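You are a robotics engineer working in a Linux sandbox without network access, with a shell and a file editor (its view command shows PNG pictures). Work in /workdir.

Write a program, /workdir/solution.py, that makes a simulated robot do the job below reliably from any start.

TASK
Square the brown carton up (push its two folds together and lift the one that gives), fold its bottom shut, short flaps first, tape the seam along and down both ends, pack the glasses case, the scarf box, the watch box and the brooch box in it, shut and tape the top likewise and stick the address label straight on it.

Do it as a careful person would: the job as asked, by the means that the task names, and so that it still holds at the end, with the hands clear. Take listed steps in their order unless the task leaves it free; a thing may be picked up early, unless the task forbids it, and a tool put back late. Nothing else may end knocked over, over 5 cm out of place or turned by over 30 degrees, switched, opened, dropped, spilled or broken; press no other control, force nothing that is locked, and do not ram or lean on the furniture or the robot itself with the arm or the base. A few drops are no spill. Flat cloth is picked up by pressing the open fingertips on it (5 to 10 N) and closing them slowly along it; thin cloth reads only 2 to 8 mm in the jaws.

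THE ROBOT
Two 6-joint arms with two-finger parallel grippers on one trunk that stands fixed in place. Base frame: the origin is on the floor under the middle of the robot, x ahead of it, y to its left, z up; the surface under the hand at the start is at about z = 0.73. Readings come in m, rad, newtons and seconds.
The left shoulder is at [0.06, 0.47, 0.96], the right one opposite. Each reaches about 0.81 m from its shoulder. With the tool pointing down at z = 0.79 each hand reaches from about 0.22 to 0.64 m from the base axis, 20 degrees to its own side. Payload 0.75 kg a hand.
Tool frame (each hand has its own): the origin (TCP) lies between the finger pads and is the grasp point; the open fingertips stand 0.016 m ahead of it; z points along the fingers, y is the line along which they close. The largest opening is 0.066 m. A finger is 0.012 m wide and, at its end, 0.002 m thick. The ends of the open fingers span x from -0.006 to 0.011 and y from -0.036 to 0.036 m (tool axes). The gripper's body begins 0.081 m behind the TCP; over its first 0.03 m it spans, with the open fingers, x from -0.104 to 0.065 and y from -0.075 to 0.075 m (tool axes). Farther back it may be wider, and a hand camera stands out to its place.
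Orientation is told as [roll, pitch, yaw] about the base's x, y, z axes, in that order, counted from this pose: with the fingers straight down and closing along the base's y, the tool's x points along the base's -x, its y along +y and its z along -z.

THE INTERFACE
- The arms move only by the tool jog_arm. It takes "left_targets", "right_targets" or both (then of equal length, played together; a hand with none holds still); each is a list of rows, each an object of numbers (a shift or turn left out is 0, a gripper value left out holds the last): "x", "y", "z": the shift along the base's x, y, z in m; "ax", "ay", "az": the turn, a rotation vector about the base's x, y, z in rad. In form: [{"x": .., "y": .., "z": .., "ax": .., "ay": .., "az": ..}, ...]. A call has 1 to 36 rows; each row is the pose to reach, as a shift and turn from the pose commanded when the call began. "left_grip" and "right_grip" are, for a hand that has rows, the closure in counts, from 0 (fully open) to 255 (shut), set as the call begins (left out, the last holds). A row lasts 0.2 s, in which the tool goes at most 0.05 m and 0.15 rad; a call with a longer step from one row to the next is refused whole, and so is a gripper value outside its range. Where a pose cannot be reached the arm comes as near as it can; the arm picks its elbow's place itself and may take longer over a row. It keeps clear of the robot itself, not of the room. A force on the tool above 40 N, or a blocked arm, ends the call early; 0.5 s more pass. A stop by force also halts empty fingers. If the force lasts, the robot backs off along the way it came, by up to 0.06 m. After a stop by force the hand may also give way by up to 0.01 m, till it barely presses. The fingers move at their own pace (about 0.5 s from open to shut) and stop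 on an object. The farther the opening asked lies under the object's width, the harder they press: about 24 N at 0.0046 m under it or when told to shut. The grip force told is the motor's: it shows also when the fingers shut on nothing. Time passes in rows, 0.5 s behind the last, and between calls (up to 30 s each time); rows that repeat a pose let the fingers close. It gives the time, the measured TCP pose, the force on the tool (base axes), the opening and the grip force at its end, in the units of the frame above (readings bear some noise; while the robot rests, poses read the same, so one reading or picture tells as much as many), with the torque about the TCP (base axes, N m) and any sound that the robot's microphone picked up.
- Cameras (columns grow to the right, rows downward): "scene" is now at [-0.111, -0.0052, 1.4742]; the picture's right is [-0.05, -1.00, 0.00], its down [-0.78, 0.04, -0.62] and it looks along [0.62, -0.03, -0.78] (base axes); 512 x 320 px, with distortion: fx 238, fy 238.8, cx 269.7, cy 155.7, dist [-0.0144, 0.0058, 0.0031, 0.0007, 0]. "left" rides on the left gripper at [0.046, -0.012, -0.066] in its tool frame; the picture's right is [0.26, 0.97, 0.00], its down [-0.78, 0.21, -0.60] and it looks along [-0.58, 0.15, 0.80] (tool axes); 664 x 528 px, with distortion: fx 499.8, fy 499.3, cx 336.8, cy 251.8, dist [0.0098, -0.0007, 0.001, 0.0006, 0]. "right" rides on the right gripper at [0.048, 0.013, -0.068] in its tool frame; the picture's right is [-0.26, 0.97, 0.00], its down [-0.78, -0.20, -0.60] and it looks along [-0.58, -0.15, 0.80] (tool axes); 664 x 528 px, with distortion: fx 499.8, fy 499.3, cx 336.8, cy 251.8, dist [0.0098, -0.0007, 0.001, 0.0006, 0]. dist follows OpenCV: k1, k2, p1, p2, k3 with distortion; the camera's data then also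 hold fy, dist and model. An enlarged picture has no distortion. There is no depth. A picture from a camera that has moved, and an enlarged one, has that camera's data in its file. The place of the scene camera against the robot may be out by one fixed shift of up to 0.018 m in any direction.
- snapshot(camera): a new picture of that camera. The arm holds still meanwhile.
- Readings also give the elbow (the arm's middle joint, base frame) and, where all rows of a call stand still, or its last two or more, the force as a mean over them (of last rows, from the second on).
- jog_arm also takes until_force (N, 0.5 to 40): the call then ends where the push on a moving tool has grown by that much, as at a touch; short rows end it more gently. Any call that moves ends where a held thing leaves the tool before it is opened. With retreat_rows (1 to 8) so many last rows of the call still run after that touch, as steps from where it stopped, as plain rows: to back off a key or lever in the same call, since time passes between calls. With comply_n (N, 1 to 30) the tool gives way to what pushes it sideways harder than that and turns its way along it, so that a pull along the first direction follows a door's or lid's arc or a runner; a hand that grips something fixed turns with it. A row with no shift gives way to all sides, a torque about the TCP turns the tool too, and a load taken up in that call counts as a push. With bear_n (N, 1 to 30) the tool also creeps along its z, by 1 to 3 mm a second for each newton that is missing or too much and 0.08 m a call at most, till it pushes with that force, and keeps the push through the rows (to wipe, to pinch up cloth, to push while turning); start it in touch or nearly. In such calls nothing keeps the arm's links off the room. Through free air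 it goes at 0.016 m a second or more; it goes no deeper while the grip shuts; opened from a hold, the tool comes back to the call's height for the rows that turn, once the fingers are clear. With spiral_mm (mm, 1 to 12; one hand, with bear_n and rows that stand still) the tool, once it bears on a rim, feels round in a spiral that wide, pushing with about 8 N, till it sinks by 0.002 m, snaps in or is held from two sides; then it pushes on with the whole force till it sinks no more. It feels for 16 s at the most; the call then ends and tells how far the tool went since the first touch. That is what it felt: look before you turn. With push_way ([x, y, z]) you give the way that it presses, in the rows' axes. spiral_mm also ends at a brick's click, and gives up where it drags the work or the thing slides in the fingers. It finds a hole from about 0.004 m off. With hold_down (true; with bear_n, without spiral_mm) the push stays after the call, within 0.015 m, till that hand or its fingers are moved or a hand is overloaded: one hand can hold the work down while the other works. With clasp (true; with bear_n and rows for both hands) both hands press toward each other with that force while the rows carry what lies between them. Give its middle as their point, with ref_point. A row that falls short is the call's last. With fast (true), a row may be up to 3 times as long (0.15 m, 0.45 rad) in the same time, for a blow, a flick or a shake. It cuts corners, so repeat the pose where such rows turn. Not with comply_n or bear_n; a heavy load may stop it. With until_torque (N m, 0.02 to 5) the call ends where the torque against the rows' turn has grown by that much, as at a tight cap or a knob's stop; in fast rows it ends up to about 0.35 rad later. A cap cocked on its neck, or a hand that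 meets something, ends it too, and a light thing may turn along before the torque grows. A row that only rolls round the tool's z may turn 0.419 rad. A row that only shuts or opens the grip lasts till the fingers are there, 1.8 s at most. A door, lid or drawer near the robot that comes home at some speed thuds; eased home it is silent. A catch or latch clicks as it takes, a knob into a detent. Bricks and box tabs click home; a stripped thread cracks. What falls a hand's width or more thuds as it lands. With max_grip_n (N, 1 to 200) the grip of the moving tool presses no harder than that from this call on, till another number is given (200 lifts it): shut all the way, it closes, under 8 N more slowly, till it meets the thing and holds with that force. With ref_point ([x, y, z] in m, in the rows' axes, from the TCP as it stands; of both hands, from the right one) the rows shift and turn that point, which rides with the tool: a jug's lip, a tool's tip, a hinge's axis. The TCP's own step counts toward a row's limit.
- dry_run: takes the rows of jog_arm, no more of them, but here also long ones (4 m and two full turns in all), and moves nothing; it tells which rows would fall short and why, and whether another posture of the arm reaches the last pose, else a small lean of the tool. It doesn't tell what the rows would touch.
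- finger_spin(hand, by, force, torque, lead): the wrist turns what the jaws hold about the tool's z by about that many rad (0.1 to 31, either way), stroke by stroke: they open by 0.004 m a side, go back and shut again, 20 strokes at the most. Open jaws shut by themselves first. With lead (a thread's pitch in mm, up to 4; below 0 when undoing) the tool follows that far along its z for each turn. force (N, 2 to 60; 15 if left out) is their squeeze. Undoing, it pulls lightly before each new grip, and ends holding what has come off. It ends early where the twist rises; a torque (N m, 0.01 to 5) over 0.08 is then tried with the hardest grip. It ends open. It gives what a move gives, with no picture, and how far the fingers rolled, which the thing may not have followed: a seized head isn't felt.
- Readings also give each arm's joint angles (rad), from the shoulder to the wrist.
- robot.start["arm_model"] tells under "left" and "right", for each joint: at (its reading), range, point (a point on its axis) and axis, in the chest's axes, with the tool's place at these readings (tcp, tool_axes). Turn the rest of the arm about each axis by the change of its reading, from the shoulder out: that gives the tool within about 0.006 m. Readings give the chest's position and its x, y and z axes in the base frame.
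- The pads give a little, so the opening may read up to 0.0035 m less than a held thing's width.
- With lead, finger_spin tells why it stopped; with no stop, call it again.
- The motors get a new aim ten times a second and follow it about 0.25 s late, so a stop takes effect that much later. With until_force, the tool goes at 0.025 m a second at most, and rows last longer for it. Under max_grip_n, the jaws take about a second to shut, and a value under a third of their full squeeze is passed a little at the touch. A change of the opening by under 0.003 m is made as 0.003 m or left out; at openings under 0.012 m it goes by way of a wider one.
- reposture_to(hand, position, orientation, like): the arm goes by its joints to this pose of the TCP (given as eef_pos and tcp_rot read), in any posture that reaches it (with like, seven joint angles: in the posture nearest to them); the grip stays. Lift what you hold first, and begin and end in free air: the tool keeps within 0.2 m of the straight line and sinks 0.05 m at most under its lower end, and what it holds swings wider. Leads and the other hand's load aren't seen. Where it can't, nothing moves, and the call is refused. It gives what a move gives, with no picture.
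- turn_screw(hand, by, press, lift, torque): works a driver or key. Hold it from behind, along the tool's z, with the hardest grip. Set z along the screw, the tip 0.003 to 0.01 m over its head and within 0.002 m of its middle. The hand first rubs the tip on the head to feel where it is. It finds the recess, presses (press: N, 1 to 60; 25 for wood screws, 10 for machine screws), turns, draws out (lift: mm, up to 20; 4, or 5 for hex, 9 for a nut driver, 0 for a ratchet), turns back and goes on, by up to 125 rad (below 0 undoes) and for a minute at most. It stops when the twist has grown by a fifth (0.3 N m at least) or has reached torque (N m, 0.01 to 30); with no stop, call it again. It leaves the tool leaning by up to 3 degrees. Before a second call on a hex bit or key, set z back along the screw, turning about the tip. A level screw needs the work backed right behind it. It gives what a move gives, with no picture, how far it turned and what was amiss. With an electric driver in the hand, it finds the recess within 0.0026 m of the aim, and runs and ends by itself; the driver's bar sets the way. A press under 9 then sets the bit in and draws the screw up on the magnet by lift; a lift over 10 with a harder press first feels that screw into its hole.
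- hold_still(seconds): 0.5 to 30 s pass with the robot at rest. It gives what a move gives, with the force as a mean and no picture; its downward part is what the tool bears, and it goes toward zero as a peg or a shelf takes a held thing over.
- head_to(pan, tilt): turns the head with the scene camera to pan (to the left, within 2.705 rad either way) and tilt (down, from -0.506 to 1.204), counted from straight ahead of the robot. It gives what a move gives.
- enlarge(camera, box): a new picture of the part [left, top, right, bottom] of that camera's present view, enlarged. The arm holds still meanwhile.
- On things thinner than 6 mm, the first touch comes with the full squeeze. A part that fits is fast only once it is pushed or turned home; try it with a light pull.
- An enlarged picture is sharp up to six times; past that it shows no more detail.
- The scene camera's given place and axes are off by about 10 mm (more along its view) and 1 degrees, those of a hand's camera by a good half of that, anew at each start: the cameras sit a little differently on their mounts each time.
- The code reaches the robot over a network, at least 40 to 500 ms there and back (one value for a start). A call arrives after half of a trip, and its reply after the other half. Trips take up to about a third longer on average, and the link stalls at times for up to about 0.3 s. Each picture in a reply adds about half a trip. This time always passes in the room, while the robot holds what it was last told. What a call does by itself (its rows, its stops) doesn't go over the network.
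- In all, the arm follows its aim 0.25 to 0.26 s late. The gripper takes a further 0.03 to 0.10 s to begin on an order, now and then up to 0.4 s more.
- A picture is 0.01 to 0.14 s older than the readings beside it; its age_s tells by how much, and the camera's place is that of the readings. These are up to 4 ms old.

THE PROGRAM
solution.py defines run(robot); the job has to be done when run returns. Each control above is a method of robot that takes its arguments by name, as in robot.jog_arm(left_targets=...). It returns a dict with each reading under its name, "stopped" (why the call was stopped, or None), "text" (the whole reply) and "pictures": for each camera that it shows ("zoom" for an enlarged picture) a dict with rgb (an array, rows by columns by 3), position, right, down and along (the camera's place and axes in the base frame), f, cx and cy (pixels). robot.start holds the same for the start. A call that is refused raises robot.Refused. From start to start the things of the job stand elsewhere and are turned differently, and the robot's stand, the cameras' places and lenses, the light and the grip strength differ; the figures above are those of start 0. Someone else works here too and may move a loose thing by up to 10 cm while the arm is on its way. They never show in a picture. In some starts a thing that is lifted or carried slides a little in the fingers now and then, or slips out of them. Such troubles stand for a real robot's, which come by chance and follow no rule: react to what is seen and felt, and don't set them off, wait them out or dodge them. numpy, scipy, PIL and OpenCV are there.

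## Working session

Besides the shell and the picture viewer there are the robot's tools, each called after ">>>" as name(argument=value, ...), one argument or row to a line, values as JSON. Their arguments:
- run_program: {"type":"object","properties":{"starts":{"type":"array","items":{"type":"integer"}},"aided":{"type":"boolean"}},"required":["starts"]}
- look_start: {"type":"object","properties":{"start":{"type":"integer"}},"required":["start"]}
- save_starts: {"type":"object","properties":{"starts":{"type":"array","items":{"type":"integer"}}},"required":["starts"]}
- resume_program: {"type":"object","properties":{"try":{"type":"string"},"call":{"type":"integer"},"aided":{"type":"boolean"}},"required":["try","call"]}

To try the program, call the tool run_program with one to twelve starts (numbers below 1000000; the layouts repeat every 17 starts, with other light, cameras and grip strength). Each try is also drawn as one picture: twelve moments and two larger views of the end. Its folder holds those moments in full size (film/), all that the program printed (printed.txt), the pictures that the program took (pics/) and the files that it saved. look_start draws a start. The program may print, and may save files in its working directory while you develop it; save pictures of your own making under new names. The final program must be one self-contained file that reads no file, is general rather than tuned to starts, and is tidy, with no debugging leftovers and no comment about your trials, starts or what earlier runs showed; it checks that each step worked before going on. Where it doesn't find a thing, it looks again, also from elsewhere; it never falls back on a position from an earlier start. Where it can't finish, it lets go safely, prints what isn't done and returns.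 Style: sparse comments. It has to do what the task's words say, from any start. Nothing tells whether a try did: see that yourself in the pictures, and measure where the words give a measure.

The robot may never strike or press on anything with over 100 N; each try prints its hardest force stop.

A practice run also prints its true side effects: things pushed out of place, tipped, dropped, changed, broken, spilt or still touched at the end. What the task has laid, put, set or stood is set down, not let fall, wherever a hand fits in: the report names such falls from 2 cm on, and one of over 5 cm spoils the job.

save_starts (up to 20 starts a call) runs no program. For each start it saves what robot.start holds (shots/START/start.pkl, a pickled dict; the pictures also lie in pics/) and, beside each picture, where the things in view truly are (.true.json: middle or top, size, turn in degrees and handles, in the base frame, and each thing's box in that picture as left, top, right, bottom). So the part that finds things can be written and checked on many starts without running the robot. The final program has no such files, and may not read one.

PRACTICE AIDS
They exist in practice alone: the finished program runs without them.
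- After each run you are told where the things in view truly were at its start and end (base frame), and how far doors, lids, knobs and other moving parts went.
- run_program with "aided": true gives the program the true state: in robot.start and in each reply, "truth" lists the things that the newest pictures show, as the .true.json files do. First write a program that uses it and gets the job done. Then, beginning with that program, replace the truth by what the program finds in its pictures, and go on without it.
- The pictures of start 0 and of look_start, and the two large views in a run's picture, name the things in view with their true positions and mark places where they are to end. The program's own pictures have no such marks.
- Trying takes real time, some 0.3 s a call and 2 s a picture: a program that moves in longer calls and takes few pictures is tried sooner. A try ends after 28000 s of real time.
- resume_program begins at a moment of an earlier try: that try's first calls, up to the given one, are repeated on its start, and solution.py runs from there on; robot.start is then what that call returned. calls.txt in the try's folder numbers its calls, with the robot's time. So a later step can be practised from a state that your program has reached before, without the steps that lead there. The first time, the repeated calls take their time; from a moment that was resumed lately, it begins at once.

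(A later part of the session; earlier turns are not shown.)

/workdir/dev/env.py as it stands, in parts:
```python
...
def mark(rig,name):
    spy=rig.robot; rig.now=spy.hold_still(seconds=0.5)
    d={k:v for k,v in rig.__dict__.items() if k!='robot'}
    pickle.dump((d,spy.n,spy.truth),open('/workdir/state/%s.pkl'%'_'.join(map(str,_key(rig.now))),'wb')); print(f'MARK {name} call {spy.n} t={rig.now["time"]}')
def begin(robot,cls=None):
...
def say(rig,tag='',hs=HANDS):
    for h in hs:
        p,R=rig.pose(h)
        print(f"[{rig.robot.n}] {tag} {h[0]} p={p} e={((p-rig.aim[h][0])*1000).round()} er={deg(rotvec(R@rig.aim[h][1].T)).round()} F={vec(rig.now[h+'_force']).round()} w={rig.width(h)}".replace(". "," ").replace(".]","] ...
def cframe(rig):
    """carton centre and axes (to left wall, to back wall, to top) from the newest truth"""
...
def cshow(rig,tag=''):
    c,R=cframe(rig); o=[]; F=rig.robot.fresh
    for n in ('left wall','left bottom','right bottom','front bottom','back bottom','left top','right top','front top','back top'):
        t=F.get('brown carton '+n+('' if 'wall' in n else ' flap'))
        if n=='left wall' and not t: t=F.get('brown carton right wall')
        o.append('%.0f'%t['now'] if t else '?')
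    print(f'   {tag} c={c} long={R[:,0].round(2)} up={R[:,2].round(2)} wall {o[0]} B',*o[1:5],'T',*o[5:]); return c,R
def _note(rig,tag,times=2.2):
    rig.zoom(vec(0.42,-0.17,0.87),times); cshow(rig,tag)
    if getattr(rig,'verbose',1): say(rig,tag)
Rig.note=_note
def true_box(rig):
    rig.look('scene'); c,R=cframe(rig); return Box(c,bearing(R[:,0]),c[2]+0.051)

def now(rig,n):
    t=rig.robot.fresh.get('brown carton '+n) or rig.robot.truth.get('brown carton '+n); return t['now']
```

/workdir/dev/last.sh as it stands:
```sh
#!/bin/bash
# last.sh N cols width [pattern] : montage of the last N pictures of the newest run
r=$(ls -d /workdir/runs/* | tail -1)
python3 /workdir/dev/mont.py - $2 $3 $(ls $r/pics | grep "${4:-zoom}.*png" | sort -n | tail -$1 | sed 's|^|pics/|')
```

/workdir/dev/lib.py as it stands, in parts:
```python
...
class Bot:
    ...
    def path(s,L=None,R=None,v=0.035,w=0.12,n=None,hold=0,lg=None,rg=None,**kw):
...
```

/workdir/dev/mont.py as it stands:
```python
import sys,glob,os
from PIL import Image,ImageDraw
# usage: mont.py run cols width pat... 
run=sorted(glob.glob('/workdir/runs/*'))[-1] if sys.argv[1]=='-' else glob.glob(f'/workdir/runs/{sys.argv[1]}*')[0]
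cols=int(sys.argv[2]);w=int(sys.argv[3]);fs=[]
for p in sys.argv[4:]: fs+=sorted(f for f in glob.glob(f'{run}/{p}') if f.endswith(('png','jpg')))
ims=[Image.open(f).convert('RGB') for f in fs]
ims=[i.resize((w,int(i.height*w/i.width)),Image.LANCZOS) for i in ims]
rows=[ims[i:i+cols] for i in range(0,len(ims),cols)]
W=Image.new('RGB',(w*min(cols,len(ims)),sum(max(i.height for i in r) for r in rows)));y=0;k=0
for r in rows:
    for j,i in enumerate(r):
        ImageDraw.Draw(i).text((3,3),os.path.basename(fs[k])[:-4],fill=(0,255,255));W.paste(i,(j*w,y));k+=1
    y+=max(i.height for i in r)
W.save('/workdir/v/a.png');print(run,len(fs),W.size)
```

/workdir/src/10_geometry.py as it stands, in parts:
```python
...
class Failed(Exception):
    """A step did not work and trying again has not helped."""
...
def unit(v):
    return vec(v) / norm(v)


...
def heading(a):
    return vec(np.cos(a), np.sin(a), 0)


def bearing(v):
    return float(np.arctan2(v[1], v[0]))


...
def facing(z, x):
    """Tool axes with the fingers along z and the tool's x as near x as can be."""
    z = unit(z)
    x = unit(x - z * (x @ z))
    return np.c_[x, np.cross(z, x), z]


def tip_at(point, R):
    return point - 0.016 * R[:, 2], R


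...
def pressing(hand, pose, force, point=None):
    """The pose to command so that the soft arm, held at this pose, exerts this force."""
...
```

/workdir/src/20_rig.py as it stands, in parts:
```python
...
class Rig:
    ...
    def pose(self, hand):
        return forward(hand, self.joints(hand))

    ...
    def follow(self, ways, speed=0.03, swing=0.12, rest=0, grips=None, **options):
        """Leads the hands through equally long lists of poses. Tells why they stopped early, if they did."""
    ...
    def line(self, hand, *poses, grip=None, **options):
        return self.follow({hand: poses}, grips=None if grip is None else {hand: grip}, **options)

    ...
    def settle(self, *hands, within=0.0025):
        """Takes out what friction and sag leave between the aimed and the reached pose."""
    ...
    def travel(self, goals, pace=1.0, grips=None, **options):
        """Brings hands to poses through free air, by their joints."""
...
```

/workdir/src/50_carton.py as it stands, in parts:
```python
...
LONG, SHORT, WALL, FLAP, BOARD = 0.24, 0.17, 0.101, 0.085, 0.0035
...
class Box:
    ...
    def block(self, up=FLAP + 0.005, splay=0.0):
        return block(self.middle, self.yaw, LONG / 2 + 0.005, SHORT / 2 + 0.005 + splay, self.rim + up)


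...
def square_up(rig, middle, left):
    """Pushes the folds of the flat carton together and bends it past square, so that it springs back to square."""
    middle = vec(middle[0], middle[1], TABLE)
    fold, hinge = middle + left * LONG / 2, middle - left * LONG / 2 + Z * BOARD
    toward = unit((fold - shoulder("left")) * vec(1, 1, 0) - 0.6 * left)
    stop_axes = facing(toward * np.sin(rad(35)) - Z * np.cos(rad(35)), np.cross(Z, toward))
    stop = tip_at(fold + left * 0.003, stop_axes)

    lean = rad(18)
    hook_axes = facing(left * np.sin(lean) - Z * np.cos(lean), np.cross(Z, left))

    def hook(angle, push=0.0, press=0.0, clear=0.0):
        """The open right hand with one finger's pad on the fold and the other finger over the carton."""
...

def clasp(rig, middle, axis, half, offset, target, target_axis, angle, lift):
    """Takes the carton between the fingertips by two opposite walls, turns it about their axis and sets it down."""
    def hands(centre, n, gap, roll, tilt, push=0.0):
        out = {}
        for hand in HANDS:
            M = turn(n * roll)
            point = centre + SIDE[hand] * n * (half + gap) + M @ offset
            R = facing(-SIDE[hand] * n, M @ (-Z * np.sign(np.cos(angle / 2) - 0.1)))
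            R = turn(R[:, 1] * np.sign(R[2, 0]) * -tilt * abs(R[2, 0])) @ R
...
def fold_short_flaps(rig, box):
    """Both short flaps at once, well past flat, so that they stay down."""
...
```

View /workdir/v/a.png

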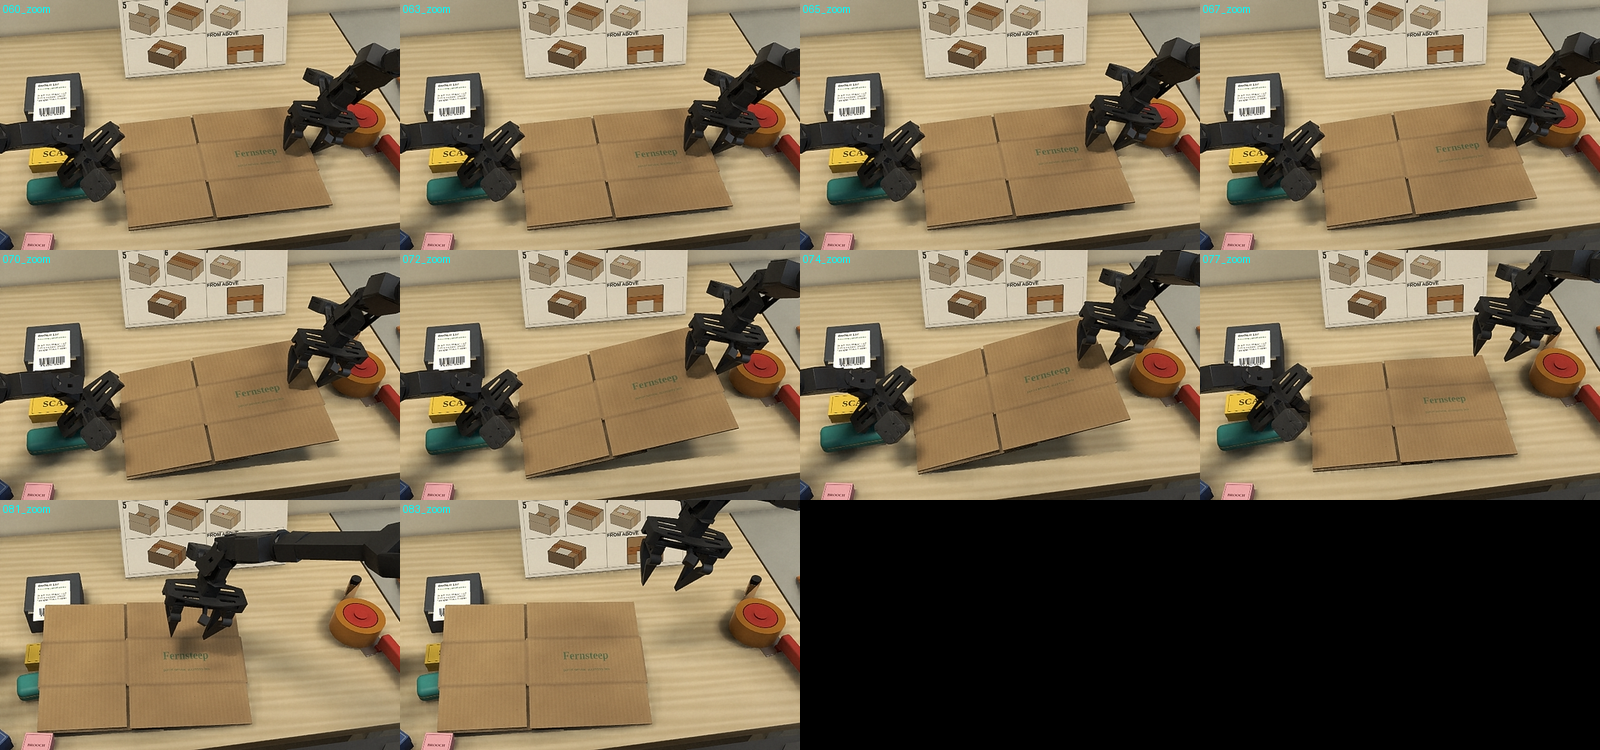

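```bash
cd /workdir
python3 - <<'E'
s=open('src/50_carton.py').read()
a=s.index('    toward = unit('); b=s.index('def clasp(')
s=s[:a]+'''    stop = tip_at(fold + left * 0.002 + Z * 0.001, facing(-left * np.sin(rad(38)) - Z * np.cos(rad(38)), np.cross(Z, left)))

    def pusher(angle, lean, push=0.0, press=0.0, clear=0.0):
        a = rad(angle)
        corner = hinge + SHORT * (Z * np.sin(a) - left * np.cos(a)) + Z * BOARD - left * clear
        R = facing(-Z * np.cos(rad(lean)) - left * np.sin(rad(lean)), left)
        return pressing("right", (corner - R @ vec(0.0095, 0, 0.005), R), unit(fold - corner) * push - Z * press, corner)

    def stopper(push):
        return pressing("left", stop, -left * push - Z * 7, fold)

    def raised(pose, by):
        return pose[0] + by, pose[1]

    rig.blocks["clutter"][5] = 0.80
    rig.travel({"left": raised(stop, left * 0.014 + Z * 0.1), "right": raised(pusher(2, -7, clear=0.014), Z * 0.1)},
               grips={"left": 0, "right": 0.035})
    rig.follow({"left": [raised(stop, left * 0.014 + Z * 0.02)], "right": [raised(pusher(2, -7, clear=0.014), Z * 0.02)]})
    rig.settle(*HANDS)
    rig.follow({"left": [raised(stop, left * 0.014), stopper(0), stopper(10)],
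                "right": [pusher(2, -7, clear=0.014), pusher(2, -7), pusher(2, -7, 11)]}, speed=0.008, rest=1)
    rig.note("squeezed")
    steps = ((7, -7, 11, 0), (12, -7, 10, 0), (20, -7, 8, 0), (30, -3, 6, 0), (45, 6, 4, 1), (60, 16, 3, 3), (72, 25, 1.5, 6))
    for angle, lean, push, press in steps:
        rig.follow({"left": [stopper(push)], "right": [pusher(angle, lean, push, press)]}, speed=0.012)
        rig.note(f"raised {angle}")
        if angle == 30 and now(rig, "left wall") < 10: raise Failed("flat")
    rig.line("left", raised(stop, left * 0.02 + Z * 0.03), raised(stop, left * 0.1 + Z * 0.14), raised(stop, left * 0.22 + Z * 0.2))
    rig.line("right", *[pusher(a, 25 + (a - 72) / 4, 0, 7) for a in (80, 90, 100, 110, 120, 128, 135)], speed=0.015, rest=2)
    rig.note("overbent")
    rig.line("right", *[pusher(a, 25 + (a - 72) / 4, 0, (a - 90) / 10) for a in (125, 110, 95, 85)],
             raised(pusher(85, 20, clear=0.04), Z * 0.05), speed=0.025)


'''+s[b:]
open('src/50_carton.py','w').write(s)
s=open('dev/env.py').read()
s=s.replace("""    if getattr(rig,'verbose',1): say(rig,tag)""","""    if getattr(rig,'verbose',1): say(rig,'')""")
s=s.replace("""print(f'   {tag} c={c} long={R[:,0].round(2)} up={R[:,2].round(2)} wall {o[0]} B',*o[1:5],'T',*o[5:])""","""print(f'{tag}:',f'c={c} long={R[:,0].round(2)} up={R[:,2].round(2)}' if o[0]=='?' or abs(float(o[0])-90)<15 else '',f'wall {o[0]} B',*o[1:5],'T',*o[5:])""")
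open('dev/env.py','w').write(s)
E
```

```text
(no output)
```

>>> resume_program(
  try="022_start1",
  call=37,
  aided=true,
)

```text
start 1: the program crashed; ended at 111 s after 16 calls; force stops 0; side effects: glasses case is still touched; picture: runs/024_start1/film.png
truly, at the start (base frame, m): brown carton middle [0.437, -0.145, 0.732], turned -90.0 degrees; glasses case middle [0.403, 0.105, 0.748], turned -89.0 degrees; brown carton inside top [0.392, -0.145, 0.818], turned -90.0 degrees; scarf box middle [0.487, 0.105, 0.745], turned -92.0 degrees; watch box middle [0.303, 0.233, 0.75], turned -132.0 degrees; brooch box middle [0.282, 0.145, 0.744], turned -100.0 degrees; address label middle [0.6, 0.115, 0.805], turned -90.0 degrees; brown carton back bottom flap middle [0.343, -0.315, 0.742], turned to 0.0 degrees (shut 90.0, open 0.0); brown carton back wall middle [0.437, -0.315, 0.742], turned to 178.0 degrees (shut 90.0, open 0.0); brown carton front bottom flap middle [0.343, -0.145, 0.732], turned to 0.0 degrees (shut 90.0, open 0.0); brown carton left bottom flap middle [0.347, -0.11, 0.739], turned to 0.0 degrees (shut 90.0, open 0.0); brown carton left wall middle [0.437, -0.11, 0.739], turned to 2.0 degrees (shut 90.0, open 0.0); brown carton back top flap middle [0.531, -0.315, 0.742], turned to 0.0 degrees (shut 90.0, open 0.0); brown carton front top flap middle [0.531, -0.145, 0.732], turned to 0.0 degrees (shut 90.0, open 0.0); brown carton left top flap middle [0.527, -0.11, 0.739], turned to 0.0 degrees (shut 90.0, open 0.0); red tape gun middle [0.451, -0.566, 0.759], turned 10.0 degrees
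truly, at the end (base frame, m): glasses case middle [0.386, 0.078, 0.748], turned -92.0 degrees; brown carton inside top [0.392, -0.115, 0.819], turned -91.0 degrees; scarf box middle [0.487, 0.105, 0.745], turned -92.0 degrees; watch box middle [0.303, 0.233, 0.75], turned -132.0 degrees; brooch box middle [0.282, 0.145, 0.744], turned -100.0 degrees; address label middle [0.6, 0.115, 0.805], turned -90.0 degrees; brown carton left wall middle [0.437, -0.081, 0.739], turned to 2.0 degrees (shut 90.0, open 0.0); brown carton left bottom flap middle [0.348, -0.079, 0.739], turned to 0.1 degrees (shut 90.0, open 0.0); brown carton front bottom flap middle [0.343, -0.114, 0.732], turned to -0.0 degrees (shut 90.0, open 0.0); brown carton left top flap middle [0.527, -0.083, 0.739], turned to 0.1 degrees (shut 90.0, open 0.0); brown carton front top flap middle [0.531, -0.118, 0.732], turned to -0.0 degrees (shut 90.0, open 0.0); brown carton back wall middle [0.433, -0.286, 0.742], turned to 178.0 degrees (shut 90.0, open 0.0); red tape gun middle [0.451, -0.566, 0.759], turned 10.0 degrees; brown carton back bottom flap middle [0.339, -0.284, 0.741], turned to 0.2 degrees (shut 90.0, open 0.0); brown carton back top flap middle [0.527, -0.288, 0.741], turned to 0.2 degrees (shut 90.0, open 0.0); label feeder middle [0.626, 0.115, 0.767], turned -90.0 degrees
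truly, parts that move: brown carton back bottom flap turns from 90 (shut) to 0 (open) degrees: 0 at the start, 0 to 0.2 on the way, 0.2 at the end; brown carton back wall turns from 90 (shut) to 0 (open) degrees: 178 at the start, 178 to 178 on the way, 178 at the end; brown carton front bottom flap turns from 90 (shut) to 0 (open) degrees: 0 at the start, 0 to 0 on the way, -0 at the end; brown carton left bottom flap turns from 90 (shut) to 0 (open) degrees: 0 at the start, 0 to 0.1 on the way, 0.1 at the end; brown carton left wall turns from 90 (shut) to 0 (open) degrees: 2 at the start, 2 to 2 on the way, 2 at the end; brown carton back top flap turns from 90 (shut) to 0 (open) degrees: 0 at the start, 0 to 0.2 on the way, 0.2 at the end; brown carton front top flap turns from 90 (shut) to 0 (open) degrees: 0 at the start, 0 to 0 on the way, -0 at the end; brown carton left top flap turns from 90 (shut) to 0 (open) degrees: 0 at the start, 0 to 0.1 on the way, 0.1 at the end
resumed, mismatch 0.2
squeezed:  wall 2 B 0 -0 0 ? T 0 ? 0 0
[45] l p=[ 0.419 -0.033 0.754] e=[13 3 16] er=[-1 -1 1] F=[-0 5 7] w=0.0
[45] r p=[ 0.433 -0.414 0.746] e=[-1 -2 -2] er=[-0 0 -0] F=[-0 -1 1] w=0.035
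raised 7:  wall 2 B 0 -0 0 ? T 0 ? 0 0
[47] l p=[ 0.419 -0.033 0.754] e=[17 6 15] er=[-1 -1 2] F=[-1 5 7] w=0.0
[47] r p=[ 0.429 -0.415 0.751] e=[ -4 -5 -11] er=[-0 1 -1] F=[ 4 -2 -3] w=0.035
raised 12:  wall 2 B 0 -0 0 ? T 0 ? 0 0
[49] l p=[ 0.419 -0.033 0.754] e=[14 3 16] er=[-1 -1 1] F=[-1 5 8] w=0.0
[49] r p=[ 0.429 -0.415 0.765] e=[ -5 -4 -12] er=[-0 2 -1] F=[ 3 -2 -3] w=0.035
raised 20:  wall 2 B 0 0 -0 0 T 0 ? -0 ?
[51] l p=[ 0.419 -0.034 0.755] e=[ 8 -4 19] er=[-2 -1 1] F=[-3 3 9] w=0.0
[51] r p=[ 0.428 -0.41  0.788] e=[ -6 -1 -11] er=[-0 1 0] F=[ 2 1 -3] w=0.035
raised 30:  wall 2 B 0 0 -0 0 T 0 ? -0 ?
[53] l p=[ 0.419 -0.033 0.753] e=[ 3 -10 20] er=[-2 -1 0] F=[-2 -1 9] w=0.0
[53] r p=[ 0.426 -0.405 0.812] e=[ -8 -2 -14] er=[0 2 0] F=[-0 -0 -2] w=0.035
Traceback (most recent call last):
  File "solution.py", line 5, in run
    step.run(robot)
    ~~~~~~~~^^^^^^^
  File "/workdir/dev/step.py", line 5, in run
    square_up(rig,t['centre'],heading(rad(t['yaw']+180)))
    ~~~~~~~~~^^^^^^^^^^^^^^^^^^^^^^^^^^^^^^^^^^^^^^^^^^^^
  File "/workdir/src/50_carton.py", line 65, in square_up
    if angle == 30 and now(rig, "left wall") < 10: raise Failed("flat")
                                                   ^^^^^^^^^^^^^^^^^^^^
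env.Failed: flat
```

```bash
cd /workdir; sed -i 's/rad(38)/rad(28)/g' src/50_carton.py
cat > solution.py <<'E'
import sys
sys.path.insert(0,'/workdir/dev')
def run(robot):
    import step, env
    try: step.run(robot)
    except env.Failed as e: print('FAILED',e)
E
```

```text
(no output)
```

>>> resume_program(
  try="022_start1",
  call=37,
  aided=true,
)

```text
start 1: the program ran to its end; ended at 131 s after 28 calls; force stops 0; side effects: none; picture: runs/025_start1/film.png
truly, at the start (base frame, m): brown carton middle [0.437, -0.145, 0.732], turned -90.0 degrees; glasses case middle [0.403, 0.105, 0.748], turned -89.0 degrees; brown carton inside top [0.392, -0.145, 0.818], turned -90.0 degrees; scarf box middle [0.487, 0.105, 0.745], turned -92.0 degrees; watch box middle [0.303, 0.233, 0.75], turned -132.0 degrees; brooch box middle [0.282, 0.145, 0.744], turned -100.0 degrees; address label middle [0.6, 0.115, 0.805], turned -90.0 degrees; brown carton back bottom flap middle [0.343, -0.315, 0.742], turned to 0.0 degrees (shut 90.0, open 0.0); brown carton back wall middle [0.437, -0.315, 0.742], turned to 178.0 degrees (shut 90.0, open 0.0); brown carton front bottom flap middle [0.343, -0.145, 0.732], turned to 0.0 degrees (shut 90.0, open 0.0); brown carton left bottom flap middle [0.347, -0.11, 0.739], turned to 0.0 degrees (shut 90.0, open 0.0); brown carton left wall middle [0.437, -0.11, 0.739], turned to 2.0 degrees (shut 90.0, open 0.0); brown carton back top flap middle [0.531, -0.315, 0.742], turned to 0.0 degrees (shut 90.0, open 0.0); brown carton front top flap middle [0.531, -0.145, 0.732], turned to 0.0 degrees (shut 90.0, open 0.0); brown carton left top flap middle [0.527, -0.11, 0.739], turned to 0.0 degrees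 (shut 90.0, open 0.0); red tape gun middle [0.451, -0.566, 0.759], turned 10.0 degrees
truly, at the end (base frame, m): brown carton middle [0.44, -0.099, 0.732], turned -88.0 degrees; glasses case middle [0.403, 0.105, 0.748], turned -89.0 degrees; brown carton inside top [0.395, -0.1, 0.818], turned -88.0 degrees; scarf box middle [0.487, 0.105, 0.745], turned -92.0 degrees; watch box middle [0.303, 0.233, 0.75], turned -132.0 degrees; brooch box middle [0.282, 0.145, 0.744], turned -100.0 degrees; address label middle [0.6, 0.115, 0.805], turned -90.0 degrees; brown carton back wall middle [0.444, -0.266, 0.77], turned to 168.3 degrees (shut 90.0, open 0.0); brown carton back bottom flap middle [0.351, -0.268, 0.77], turned to 0.0 degrees (shut 90.0, open 0.0); brown carton back top flap middle [0.538, -0.263, 0.77], turned to 0.0 degrees (shut 90.0, open 0.0); brown carton right bottom flap middle [0.355, -0.305, 0.749], turned to 0.2 degrees (shut 90.0, open 0.0); phone bridge middle [0.517, 0.295, 0.747], turned -90.0 degrees; light bar middle [0.517, 0.359, 0.752], turned 0.0 degrees; label feeder middle [0.626, 0.115, 0.767], turned -90.0 degrees; red tape gun middle [0.451, -0.566, 0.759], turned 10.0 degrees; light bar middle [0.517, 0.411, 0.752], turned 0.0 degrees
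truly, parts that move: brown carton back bottom flap turns from 90 (shut) to 0 (open) degrees: 0 at the start, 0 to 0 on the way, 0 at the end; brown carton back wall turns from 90 (shut) to 0 (open) degrees: 178 at the start, 112.6 to 178 on the way, 168.3 at the end; brown carton front bottom flap turns from 90 (shut) to 0 (open) degrees: 0 at the start, 0 to 0.5 on the way, 0.5 at the end; brown carton left bottom flap turns from 90 (shut) to 0 (open) degrees: 0 at the start, 0 to 0.2 on the way, 0.2 at the end; brown carton left wall turns from 90 (shut) to 0 (open) degrees: 2 at the start, 2 to 67.4 on the way, 11.7 at the end; brown carton back top flap turns from 90 (shut) to 0 (open) degrees: 0 at the start, 0 to 0 on the way, 0 at the end; brown carton front top flap turns from 90 (shut) to 0 (open) degrees: 0 at the start, 0 to 0.3 on the way, 0.2 at the end; brown carton left top flap turns from 90 (shut) to 0 (open) degrees: 0 at the start, 0 to 0.2 on the way, 0.2 at the end
resumed, mismatch 0.2
squeezed:  wall 2 B 0 -0 0 ? T 0 ? 0 0
[45] l p=[ 0.433 -0.015 0.742] e=[28 25 2] er=[ 1 -1 2] F=[-7 20 5] w=0.0
[45] r p=[ 0.436 -0.443 0.746] e=[ 3 -30 -2] er=[-1 -0 -2] F=[ 3 -15  3] w=0.035
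raised 7:  wall 4 B 0 -0 0 ? T 0 ? ? 0
[47] l p=[ 0.439 -0.014 0.743] e=[36 29 1] er=[ 1 -1 2] F=[-0 15 3] w=0.0
[47] r p=[ 0.432 -0.441 0.751] e=[ -1 -31 -11] er=[-1 1 -3] F=[ 3 -14 -3] w=0.035
raised 12:  wall 9 B 0 -0 0 ? T 0 ? ? 0
[49] l p=[ 0.438 -0.015 0.743] e=[33 25 2] er=[ 1 -1 2] F=[-3 16 3] w=0.0
[49] r p=[ 0.433 -0.441 0.766] e=[ -1 -30 -11] er=[-1 1 -3] F=[ 3 -12 -4] w=0.035
raised 20:  wall 17 B 0 -0 0 ? T 0 ? 0 ?
[51] l p=[ 0.438 -0.015 0.742] e=[28 19 4] er=[ 0 -1 2] F=[0 9 6] w=0.0
[51] r p=[ 0.43 -0.436 0.787] e=[ -4 -27 -12] er=[-1 1 -3] F=[ 2 -11 -3] w=0.035
raised 30:  wall 26 B 0 -0 0 ? T 0 ? ? 0
[53] l p=[ 0.438 -0.015 0.742] e=[22 12 7] er=[-1 -1 2] F=[-1 8 5] w=0.0
[53] r p=[ 0.43 -0.426 0.814] e=[ -4 -24 -12] er=[-1 2 -3] F=[-2 -9 -1] w=0.035
raised 45:  wall 40 B 0 -0 0 0 T 0 ? ? 0
[55] l p=[ 0.439 -0.015 0.743] e=[18 6 11] er=[-1 -1 1] F=[-2 5 5] w=0.0
[55] r p=[ 0.431 -0.403 0.851] e=[ -3 -22 -10] er=[-1 1 -3] F=[ 2 -9 2] w=0.035
raised 60:  wall 56 B 0 -0 0 0 T 0 ? ? 0
[57] l p=[ 0.438 -0.014 0.743] e=[15 3 11] er=[-1 -1 1] F=[-0 4 7] w=0.0
[57] r p=[ 0.434 -0.366 0.884] e=[ 2 -20 -2] er=[-1 0 -3] F=[-4 -9 6] w=0.035
raised 72:  wall 67 B 0 -0 0 0 T 0 ? ? 0
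[59] l p=[ 0.438 -0.014 0.743] e=[11 -3 13] er=[-1 -1 1] F=[ 5 -4 6] w=0.0
[59] r p=[ 0.435 -0.337 0.9 ] e=[ 3 -20  2] er=[-1 -0 -2] F=[ -5 -10 12] w=0.0349
overbent:  wall 12 B 0 0 0 0 T 0 ? ? 0
[62] l p=[0.444 0.199 0.95 ] e=[ 7 -6 5] er=[-0 -0 -0] F=[ 4 -2 -1] w=0.0
[62] r p=[ 0.432 -0.148 0.849] e=[-1 -1 -6] er=[-1 1 0] F=[-5 -8 1] w=0.035
squared:  wall 12 B ? 0 ? 0 T ? ? ? 0
[64] l p=[0.443 0.199 0.95 ] e=[ 6 -6 5] er=[-0 -0 -0] F=[ 4 -1 -1] w=0.0
[64] r p=[ 0.436 -0.327 0.953] e=[ -1 -0 -12] er=[-1 1 0] F=[4 3 1] w=0.035
MARK squared call 65 t=130.7
```

```bash
cd /workdir; python3 - <<'E'
s=open('src/50_carton.py').read()
a=s.index('    stop = tip_at('); b=s.index('def clasp(')
s=s[:a]+'''
    def pusher(angle, lean, push=0.0, press=0.0, clear=0.0, above=0.0):
        a = rad(angle)
        corner = hinge + SHORT * (Z * np.sin(a) - left * np.cos(a)) + Z * (BOARD + above) - left * clear
        R = facing(-Z * np.cos(rad(lean)) - left * np.sin(rad(lean)), left)
        return pressing("right", (corner - R @ vec(0.0095, 0, 0.005), R), unit(fold - corner) * push - Z * press, corner)

    def stopper(push=0.0, press=0.0, clear=0.0, above=0.0, tilt=28):
        point = fold + left * (0.002 + clear) + Z * (0.001 + above)
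        R = facing(-left * np.sin(rad(tilt)) - Z * np.cos(rad(tilt)), np.cross(Z, left))
        return pressing("left", tip_at(point, R), -left * push - Z * press, point)

    rig.blocks["clutter"][5] = 0.80
    rig.travel({"left": stopper(clear=0.014, above=0.1), "right": pusher(2, -7, clear=0.014, above=0.1)},
               grips={"left": 0, "right": 0.035})
    rig.follow({"left": [stopper(clear=0.014, above=0.02)], "right": [pusher(2, -7, clear=0.014, above=0.02)]})
    rig.settle(*HANDS)
    rig.follow({"left": [stopper(clear=0.014), stopper(0, 7), stopper(10, 7)],
                "right": [pusher(2, -7, clear=0.014), pusher(2, -7), pusher(2, -7, 11)]}, speed=0.008, rest=1)
    steps = ((7, -7, 11), (12, -7, 10), (20, -7, 8), (30, -3, 6))
    rig.follow({"left": [stopper(s[2], 7) for s in steps], "right": [pusher(*s) for s in steps]}, speed=0.008)
    rig.note(f"raised")
    if now(rig, "left wall") < 10: raise Failed("flat")
    rig.follow({"left": [stopper(3, 6), stopper(2, 3), stopper(1, 0, -0.002, 0.012, 34), stopper(1, 0, 0.001, 0.022, 40)],
                "right": [pusher(45, 6, 5), pusher(60, 14, 5), pusher(75, 22, 5), pusher(88, 28, 4.5)]}, speed=0.012)
    rig.note(f"raised")
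    rig.line("right", pusher(90, 29, 2, 7))
    rig.note(f"pressed")
    rig.line("left", stopper(0, 0, 0.03, 0.04, 40), stopper(0, 0, 0.1, 0.14, 40), stopper(0, 0, 0.2, 0.2))
    rig.note(f"alone")
    rig.line("right", *[pusher(a, 25 + (a - 72) / 4, 2, 7) for a in (100, 110, 120, 128, 135)], speed=0.015, rest=2)
    rig.note("overbent")
    rig.line("right", *[pusher(a, 25 + (a - 72) / 4, 0, (a - 90) / 10) for a in (125, 110, 95, 85)],
             pusher(85, 20, clear=0.04, above=0.05), speed=0.025)


'''+s[b:]
open('src/50_carton.py','w').write(s)
E
```

```text
(no output)
```

>>> resume_program(
  try="022_start1",
  call=37,
  aided=true,
)

```text
start 1: the program ran to its end; ended at 126 s after 20 calls; force stops 0; side effects: none; picture: runs/026_start1/film.png
truly, at the start (base frame, m): brown carton middle [0.437, -0.145, 0.732], turned -90.0 degrees; glasses case middle [0.403, 0.105, 0.748], turned -89.0 degrees; brown carton inside top [0.392, -0.145, 0.818], turned -90.0 degrees; scarf box middle [0.487, 0.105, 0.745], turned -92.0 degrees; watch box middle [0.303, 0.233, 0.75], turned -132.0 degrees; brooch box middle [0.282, 0.145, 0.744], turned -100.0 degrees; address label middle [0.6, 0.115, 0.805], turned -90.0 degrees; brown carton back bottom flap middle [0.343, -0.315, 0.742], turned to 0.0 degrees (shut 90.0, open 0.0); brown carton back wall middle [0.437, -0.315, 0.742], turned to 178.0 degrees (shut 90.0, open 0.0); brown carton front bottom flap middle [0.343, -0.145, 0.732], turned to 0.0 degrees (shut 90.0, open 0.0); brown carton left bottom flap middle [0.347, -0.11, 0.739], turned to 0.0 degrees (shut 90.0, open 0.0); brown carton left wall middle [0.437, -0.11, 0.739], turned to 2.0 degrees (shut 90.0, open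 0.0); brown carton back top flap middle [0.531, -0.315, 0.742], turned to 0.0 degrees (shut 90.0, open 0.0); brown carton front top flap middle [0.531, -0.145, 0.732], turned to 0.0 degrees (shut 90.0, open 0.0); brown carton left top flap middle [0.527, -0.11, 0.739], turned to 0.0 degrees (shut 90.0, open 0.0); red tape gun middle [0.451, -0.566, 0.759], turned 10.0 degrees
truly, at the end (base frame, m): brown carton middle [0.429, -0.183, 0.732], turned -92.0 degrees; glasses case middle [0.403, 0.105, 0.748], turned -89.0 degrees; scarf box middle [0.487, 0.105, 0.745], turned -92.0 degrees; watch box middle [0.303, 0.233, 0.75], turned -132.0 degrees; brooch box middle [0.282, 0.145, 0.744], turned -100.0 degrees; address label middle [0.6, 0.115, 0.805], turned -90.0 degrees; brown carton back wall middle [0.428, -0.212, 0.903], turned to 99.7 degrees (shut 90.0, open 0.0); brown carton right wall middle [0.423, -0.319, 0.817], turned to 80.3 degrees (shut 90.0, open 0.0); brown carton back top flap middle [0.521, -0.216, 0.903], turned to 0.0 degrees (shut 90.0, open 0.0); brown carton right top flap middle [0.513, -0.323, 0.817], turned to -0.0 degrees (shut 90.0, open 0.0); brown carton back bottom flap middle [0.334, -0.208, 0.903], turned to 0.0 degrees (shut 90.0, open 0.0); brown carton right bottom flap middle [0.333, -0.316, 0.817], turned to 0.0 degrees (shut 90.0, open 0.0); phone bridge middle [0.517, 0.295, 0.747], turned -90.0 degrees; label feeder middle [0.626, 0.115, 0.767], turned -90.0 degrees; brown carton front top flap middle [0.523, -0.187, 0.732], turned to 0.4 degrees (shut 90.0, open 0.0); light bar middle [0.517, 0.359, 0.752], turned 0.0 degrees
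truly, parts that move: brown carton back bottom flap turns from 90 (shut) to 0 (open) degrees: 0 at the start, 0 to 0 on the way, 0 at the end; brown carton back wall turns from 90 (shut) to 0 (open) degrees: 178 at the start, 45 to 178 on the way, 99.7 at the end; brown carton front bottom flap turns from 90 (shut) to 0 (open) degrees: 0 at the start, 0 to 0 on the way, 0 at the end; brown carton left bottom flap turns from 90 (shut) to 0 (open) degrees: 0 at the start, 0 to 0 on the way, 0 at the end; brown carton left wall turns from 90 (shut) to 0 (open) degrees: 2 at the start, 2 to 135 on the way, 135 at the end; brown carton back top flap turns from 90 (shut) to 0 (open) degrees: 0 at the start, 0 to 0 on the way, 0 at the end; brown carton front top flap turns from 90 (shut) to 0 (open) degrees: 0 at the start, 0 to 0.4 on the way, 0.4 at the end; brown carton left top flap turns from 90 (shut) to 0 (open) degrees: 0 at the start, 0 to 0 on the way, 0 at the end
resumed, mismatch 0.2
raised:  wall 26 B 0 -0 0 ? T 0 ? ? 0
[46] l p=[ 0.435 -0.012 0.743] e=[19 16 8] er=[ 0 -1 1] F=[-3 9 2] w=0.0
[46] r p=[ 0.43 -0.423 0.814] e=[ -4 -21 -12] er=[-1 2 -2] F=[ 1 -7 -2] w=0.035
raised: c=[ 0.439 -0.145  0.827] long=[0.02 1.   0.06] up=[ 1.   -0.02  0.  ] wall 92 B 0 -0 0 0 T 0 ? ? 0
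[48] l p=[ 0.435 -0.009 0.755] e=[ 1  5 -11] er=[ 1 1 -0] F=[ 6 -4 -5] w=0.0
[48] r p=[ 0.436 -0.274 0.915] e=[ 6 -11  4] er=[-0 -1 -2] F=[-2 -5 12] w=0.0353
pressed: c=[ 0.439 -0.143  0.828] long=[0.02 1.   0.06] up=[ 1.   -0.02  0.  ] wall 93 B 0 -0 0 0 T 0 ? ? 0
[50] l p=[ 0.435 -0.009 0.756] e=[ 0  5 -10] er=[ 1 1 -0] F=[ 5 -3 -5] w=0.0
[50] r p=[ 0.436 -0.271 0.915] e=[ 6 -9 11] er=[-0 -2 -1] F=[-4 -5 19] w=0.0349
alone: c=[ 0.439 -0.141  0.819] long=[0.02 1.   0.01] up=[ 1.   -0.02 -0.  ] wall 88 B 0 -0 0 0 T ? ? ? 0
[52] l p=[0.441 0.182 0.95 ] e=[ 4 -3 5] er=[-0 -0 -0] F=[ 4 -2 -1] w=0.0
[52] r p=[ 0.436 -0.269 0.914] e=[ 5 -7 10] er=[-0 -2 -1] F=[-3 -4 18] w=0.0349
overbent:  wall 135 B ? 0 0 0 T 0 -0 ? 0
[54] l p=[0.44 0.183 0.949] e=[ 3 -1 4] er=[ 0 0 -0] F=[ 3 -0 -2] w=0.0
[54] r p=[ 0.441 -0.156 0.866] e=[ 11 -14 15] er=[-1 -2 -3] F=[ -8 -13 22] w=0.0352
squared: c=[ 0.428 -0.197  0.821] long=[0.03 1.   0.09] up=[ 1.   -0.03 -0.  ] wall 81 B ? 0 ? 0 T ? -0 0 0
[56] l p=[0.439 0.183 0.95 ] e=[ 2 -1 5] er=[ 0 0 -0] F=[ 3 -2 -1] w=0.0
[56] r p=[ 0.436 -0.327 0.952] e=[ -1  0 -13] er=[-1 1 -0] F=[5 2 1] w=0.035
MARK squared call 57 t=125.8
```

```bash
cd /workdir; python3 - <<'E'
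s=open('src/50_carton.py').read()
a=s.index('    rig.note(f"raised")\n    rig.line("right", pusher(90'); b=s.index('def clasp(')
s=s[:a]+'''    rig.line("right", pusher(90, 29, 2, 4))
    rig.line("left", stopper(0, 0, 0.03, 0.04, 40), stopper(0, 0, 0.1, 0.14, 40), stopper(0, 0, 0.2, 0.2))
    rig.line("right", *[pusher(a, 25 + (a - 72) / 4, 2, 4) for a in (100, 110, 120, 128, 135)], speed=0.015, rest=2)
    rig.note("overbent")
    rig.robot.hold_still(seconds=15)
    rig.line("right", *[pusher(a, 25 + (a - 72) / 4, above=0.016 * min(1, (135 - a) / 25)) for a in (125, 110, 95, 85)],
             pusher(82, 20, above=0.07), speed=0.02)


'''+s[b:]
open('src/50_carton.py','w').write(s)
E
cat > dev/step.py <<'E'
from env import *
def run(robot):
    rig=begin(robot)
    t=rig.robot.truth['brown carton']
    square_up(rig,t['centre'],heading(rad(t['yaw']+180)))
    rig.note('squared'); mark(rig,'squared')
    c,C=cframe(rig); n=unit(C[:,0]*vec(1,1,0))
    rig.blocks['carton']=block(c,bearing(n),.125,.14,.91)
    clasp(rig,c,n,.1235,Z*0.02,vec(.42,-.15,.866),Y,rad(90),.91)
    rig.note('stood'); mark(rig,'stood')
    box=true_box(rig); rig.blocks['carton']=box.block()
    fold_short_flaps(rig,box); rig.note('shorts'); mark(rig,'shorts')
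E
```

```text
(no output)
```

>>> resume_program(
  try="022_start1",
  call=37,
  aided=true,
)

```text
start 1: the program ran to its end; ended at 188 s after 45 calls; force stops 0; side effects: none; picture: runs/027_start1/film.png
truly, at the start (base frame, m): brown carton middle [0.437, -0.145, 0.732], turned -90.0 degrees; glasses case middle [0.403, 0.105, 0.748], turned -89.0 degrees; brown carton inside top [0.392, -0.145, 0.818], turned -90.0 degrees; scarf box middle [0.487, 0.105, 0.745], turned -92.0 degrees; watch box middle [0.303, 0.233, 0.75], turned -132.0 degrees; brooch box middle [0.282, 0.145, 0.744], turned -100.0 degrees; address label middle [0.6, 0.115, 0.805], turned -90.0 degrees; brown carton back bottom flap middle [0.343, -0.315, 0.742], turned to 0.0 degrees (shut 90.0, open 0.0); brown carton back wall middle [0.437, -0.315, 0.742], turned to 178.0 degrees (shut 90.0, open 0.0); brown carton front bottom flap middle [0.343, -0.145, 0.732], turned to 0.0 degrees (shut 90.0, open 0.0); brown carton left bottom flap middle [0.347, -0.11, 0.739], turned to 0.0 degrees (shut 90.0, open 0.0); brown carton left wall middle [0.437, -0.11, 0.739], turned to 2.0 degrees (shut 90.0, open 0.0); brown carton back top flap middle [0.531, -0.315, 0.742], turned to 0.0 degrees (shut 90.0, open 0.0); brown carton front top flap middle [0.531, -0.145, 0.732], turned to 0.0 degrees (shut 90.0, open 0.0); brown carton left top flap middle [0.527, -0.11, 0.739], turned to 0.0 degrees (shut 90.0, open 0.0); red tape gun middle [0.451, -0.566, 0.759], turned 10.0 degrees
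truly, at the end (base frame, m): brown carton middle [0.33, -0.142, 0.866], turned -89.0 degrees; glasses case middle [0.403, 0.105, 0.748], turned -89.0 degrees; brown carton inside top [0.417, -0.14, 0.911], turned -89.0 degrees; scarf box middle [0.487, 0.105, 0.745], turned -92.0 degrees; watch box middle [0.303, 0.233, 0.75], turned -132.0 degrees; brooch box middle [0.282, 0.145, 0.744], turned -100.0 degrees; address label middle [0.6, 0.115, 0.805], turned -90.0 degrees; brown carton left bottom flap middle [0.415, -0.061, 0.926], turned to 73.4 degrees (shut 90.0, open 0.0); brown carton left wall middle [0.415, -0.019, 0.866], turned to 89.5 degrees (shut 90.0, open 0.0); brown carton right bottom flap middle [0.418, -0.223, 0.93], turned to 67.6 degrees (shut 90.0, open 0.0); brown carton right wall middle [0.419, -0.263, 0.866], turned to 89.5 degrees (shut 90.0, open 0.0); brown carton back bottom flap middle [0.504, -0.141, 0.96], turned to 0.1 degrees (shut 90.0, open 0.0); brown carton left top flap middle [0.415, -0.019, 0.777], turned to 0.0 degrees (shut 90.0, open 0.0); brown carton front bottom flap middle [0.33, -0.142, 0.96], turned to 0.0 degrees (shut 90.0, open 0.0); brown carton back wall middle [0.504, -0.141, 0.866], turned to 90.5 degrees (shut 90.0, open 0.0); brown carton right top flap middle [0.418, -0.263, 0.777], turned to 0.0 degrees (shut 90.0, open 0.0)
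truly, parts that move: brown carton back bottom flap turns from 90 (shut) to 0 (open) degrees: 0 at the start, 0 to 0.1 on the way, 0.1 at the end; brown carton back wall turns from 90 (shut) to 0 (open) degrees: 178 at the start, 45 to 178 on the way, 90.5 at the end; brown carton front bottom flap turns from 90 (shut) to 0 (open) degrees: 0 at the start, 0 to 0 on the way, 0 at the end; brown carton left bottom flap turns from 90 (shut) to 0 (open) degrees: 0 at the start, 0 to 132.8 on the way, 73.4 at the end; brown carton left wall turns from 90 (shut) to 0 (open) degrees: 2 at the start, 2 to 135 on the way, 89.5 at the end; brown carton back top flap turns from 90 (shut) to 0 (open) degrees: 0 at the start, 0 to 0.1 on the way, 0.1 at the end; brown carton front top flap turns from 90 (shut) to 0 (open) degrees: 0 at the start, 0 to 4.1 on the way, 1.3 at the end; brown carton left top flap turns from 90 (shut) to 0 (open) degrees: 0 at the start, 0 to 0 on the way, 0 at the end
=[ 0.435 -0.013 0.743] e=[19 15 7] er=[ 0 -1 1] F=[-1 8 3] w=0.0
[46] r p=[ 0.429 -0.423 0.813] e=[ -5 -21 -13] er=[-1 2 -3] F=[ 0 -7 -2] w=0.035
overbent:  wall 135 B ? 0 0 0 T 0 0 ? 0
[51] l p=[0.441 0.182 0.951] e=[ 4 -3 6] er=[-0 0 -0] F=[ 2 -0 -2] w=0.0
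[51] r p=[ 0.438 -0.153 0.866] e=[ 6 -10 10] er=[-1 -1 -2] F=[ -8 -11 17] w=0.0347
squared: c=[ 0.43  -0.153  0.818] long=[ 0.04  1.   -0.02] up=[ 1.   -0.04 -0.  ] wall 94 B -0 0 ? 0 T ? 0 ? 0
[54] l p=[0.44 0.182 0.955] e=[ 3 -3 10] er=[-0 -0 -0] F=[ 2 0 -0] w=0.0
[54] r p=[ 0.436 -0.297 0.967] e=[ -1 -1 -16] er=[-1 2 0] F=[ 0 -0 -3] w=0.035
MARK squared call 55 t=140.4
clasped: c=[ 0.434 -0.157  0.819] long=[ 0.05  1.   -0.01] up=[ 1.   -0.05 -0.  ] wall 92 B -0 0 ? 0 T 0 0 ? 0
[63] l p=[ 0.435 -0.016 0.842] e=[12 9 -3] er=[ 0 -0 1] F=[-5 9 4] w=0.0449
[63] r p=[ 0.426 -0.293 0.843] e=[ 6 -11 -1] er=[ 0 0 -2] F=[ 1 -6 -2] w=0.0451
turned: c=[ 0.424 -0.152  0.91 ] long=[ 0.03  1.   -0.01] up=[ 0.04 -0.01 -1.  ] wall 92 B -0 0 ? 0 T 0 0 ? 0
[65] l p=[ 0.447 -0.013 0.91 ] e=[20 9 -2] er=[ 0 -1 2] F=[2 4 1] w=0.0449
[65] r p=[ 0.442 -0.289 0.913] e=[ 7 -10  3] er=[ 0 -0 -1] F=[ 1 -7 -1] w=0.0452
down: c=[ 0.421 -0.152  0.867] long=[ 0.02  1.   -0.01] up=[ 0.   -0.01 -1.  ] wall 92 B -0 0 ? 0 T 0 0 ? 0
[67] l p=[ 0.444 -0.012 0.867] e=[16 9 -1] er=[0 0 2] F=[-3 7 3] w=0.045
[67] r p=[ 0.439 -0.289 0.869] e=[ 4 -10  3] er=[ 0 0 -1] F=[-4 -5 1] w=0.0452
stood: c=[ 0.421 -0.152  0.866] long=[ 0.02  1.   -0.  ] up=[-0. -0. -1.] wall 92 B -0 0 ? 0 T 0 0 ? ?
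[70] l p=[0.444 0.047 0.874] e=[ 4 -2 -12] er=[1 1 1] F=[ 4 -3 -4] w=0.0449
[70] r p=[ 0.44 -0.348 0.881] e=[ 0 2 -5] er=[ 1 1 -0] F=[-1 -1 -3] w=0.045
MARK stood call 71 t=170.0
half: c=[ 0.424 -0.155  0.866] long=[ 0.02  1.   -0.  ] up=[-0.  0. -1.] wall 91 B 60 60 0 0 T 0 0 ? ?
[77] l p=[ 0.44 -0.032 0.924] e=[16 6 11] er=[-1 -1 2] F=[-2 5 7] w=0.066
[77] r p=[ 0.425 -0.269 0.928] e=[ 5 -3 13] er=[ 0 -2 -1] F=[ 1 -2 6] w=0.066
bent: c=[ 0.417 -0.156  0.866] long=[0. 1. 0.] up=[ 0. -0. -1.] wall 90 B 133 124 0 0 T 0 0 ? ?
[79] l p=[ 0.431 -0.029 0.876] e=[ -1 -11 13] er=[-1 -1 -0] F=[ 2 -4 4] w=0.066
[79] r p=[ 0.42 -0.273 0.88 ] e=[-2 11 12] er=[ 1 -1 0] F=[1 5 5] w=0.066
shorts: c=[ 0.417 -0.141  0.866] long=[-0.01  1.    0.  ] up=[-0.  0. -1.] wall 90 B 73 68 0 0 T 0 0 ? ?
[81] l p=[0.433 0.037 0.972] e=[ 6 -5 -9] er=[1 0 0] F=[ 6 -4 -0] w=0.0659
[81] r p=[ 0.419 -0.347 0.979] e=[-2 -1 -2] er=[-0 0 -1] F=[ 0 -0 -2] w=0.066
MARK shorts call 82 t=187.6
```

```bash
cd /workdir; dev/last.sh 9 3 500
```

```text
/workdir/runs/027_start1 9 (1500, 936)
```

View /workdir/v/a.png

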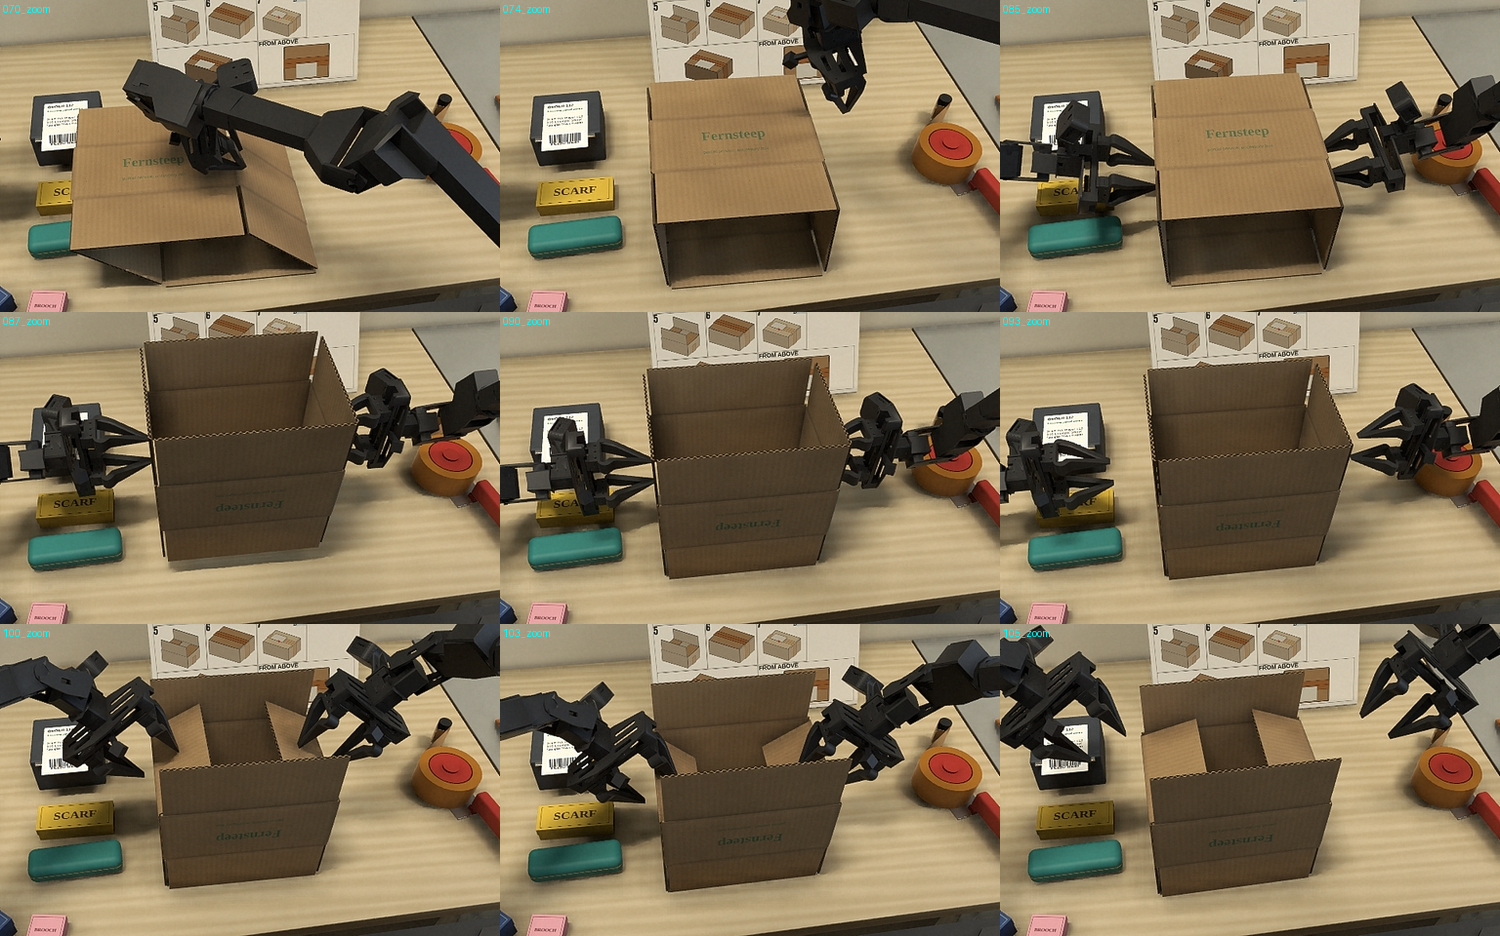

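```bash
cd /workdir
for r in runs/00[3-9]* runs/01[5-9]*; do echo $r $(ls $r/pics | grep -c png) $(grep -ci gun $r/printed.txt); done; ls v
```

```text
runs/003_start1 10 1
runs/004_start1 7 0
runs/005_start1 8 0
runs/006_start1 12 0
runs/007_start1 10 0
runs/008_start1 12 0
runs/009_start1 12 0
runs/015_start1 10 0
runs/016_start1 12 4
runs/017_start1 11 1
runs/018_start1 9 0
runs/019_start1 8 0
a.png
ov0.png
ov1.png
ov2.png
```

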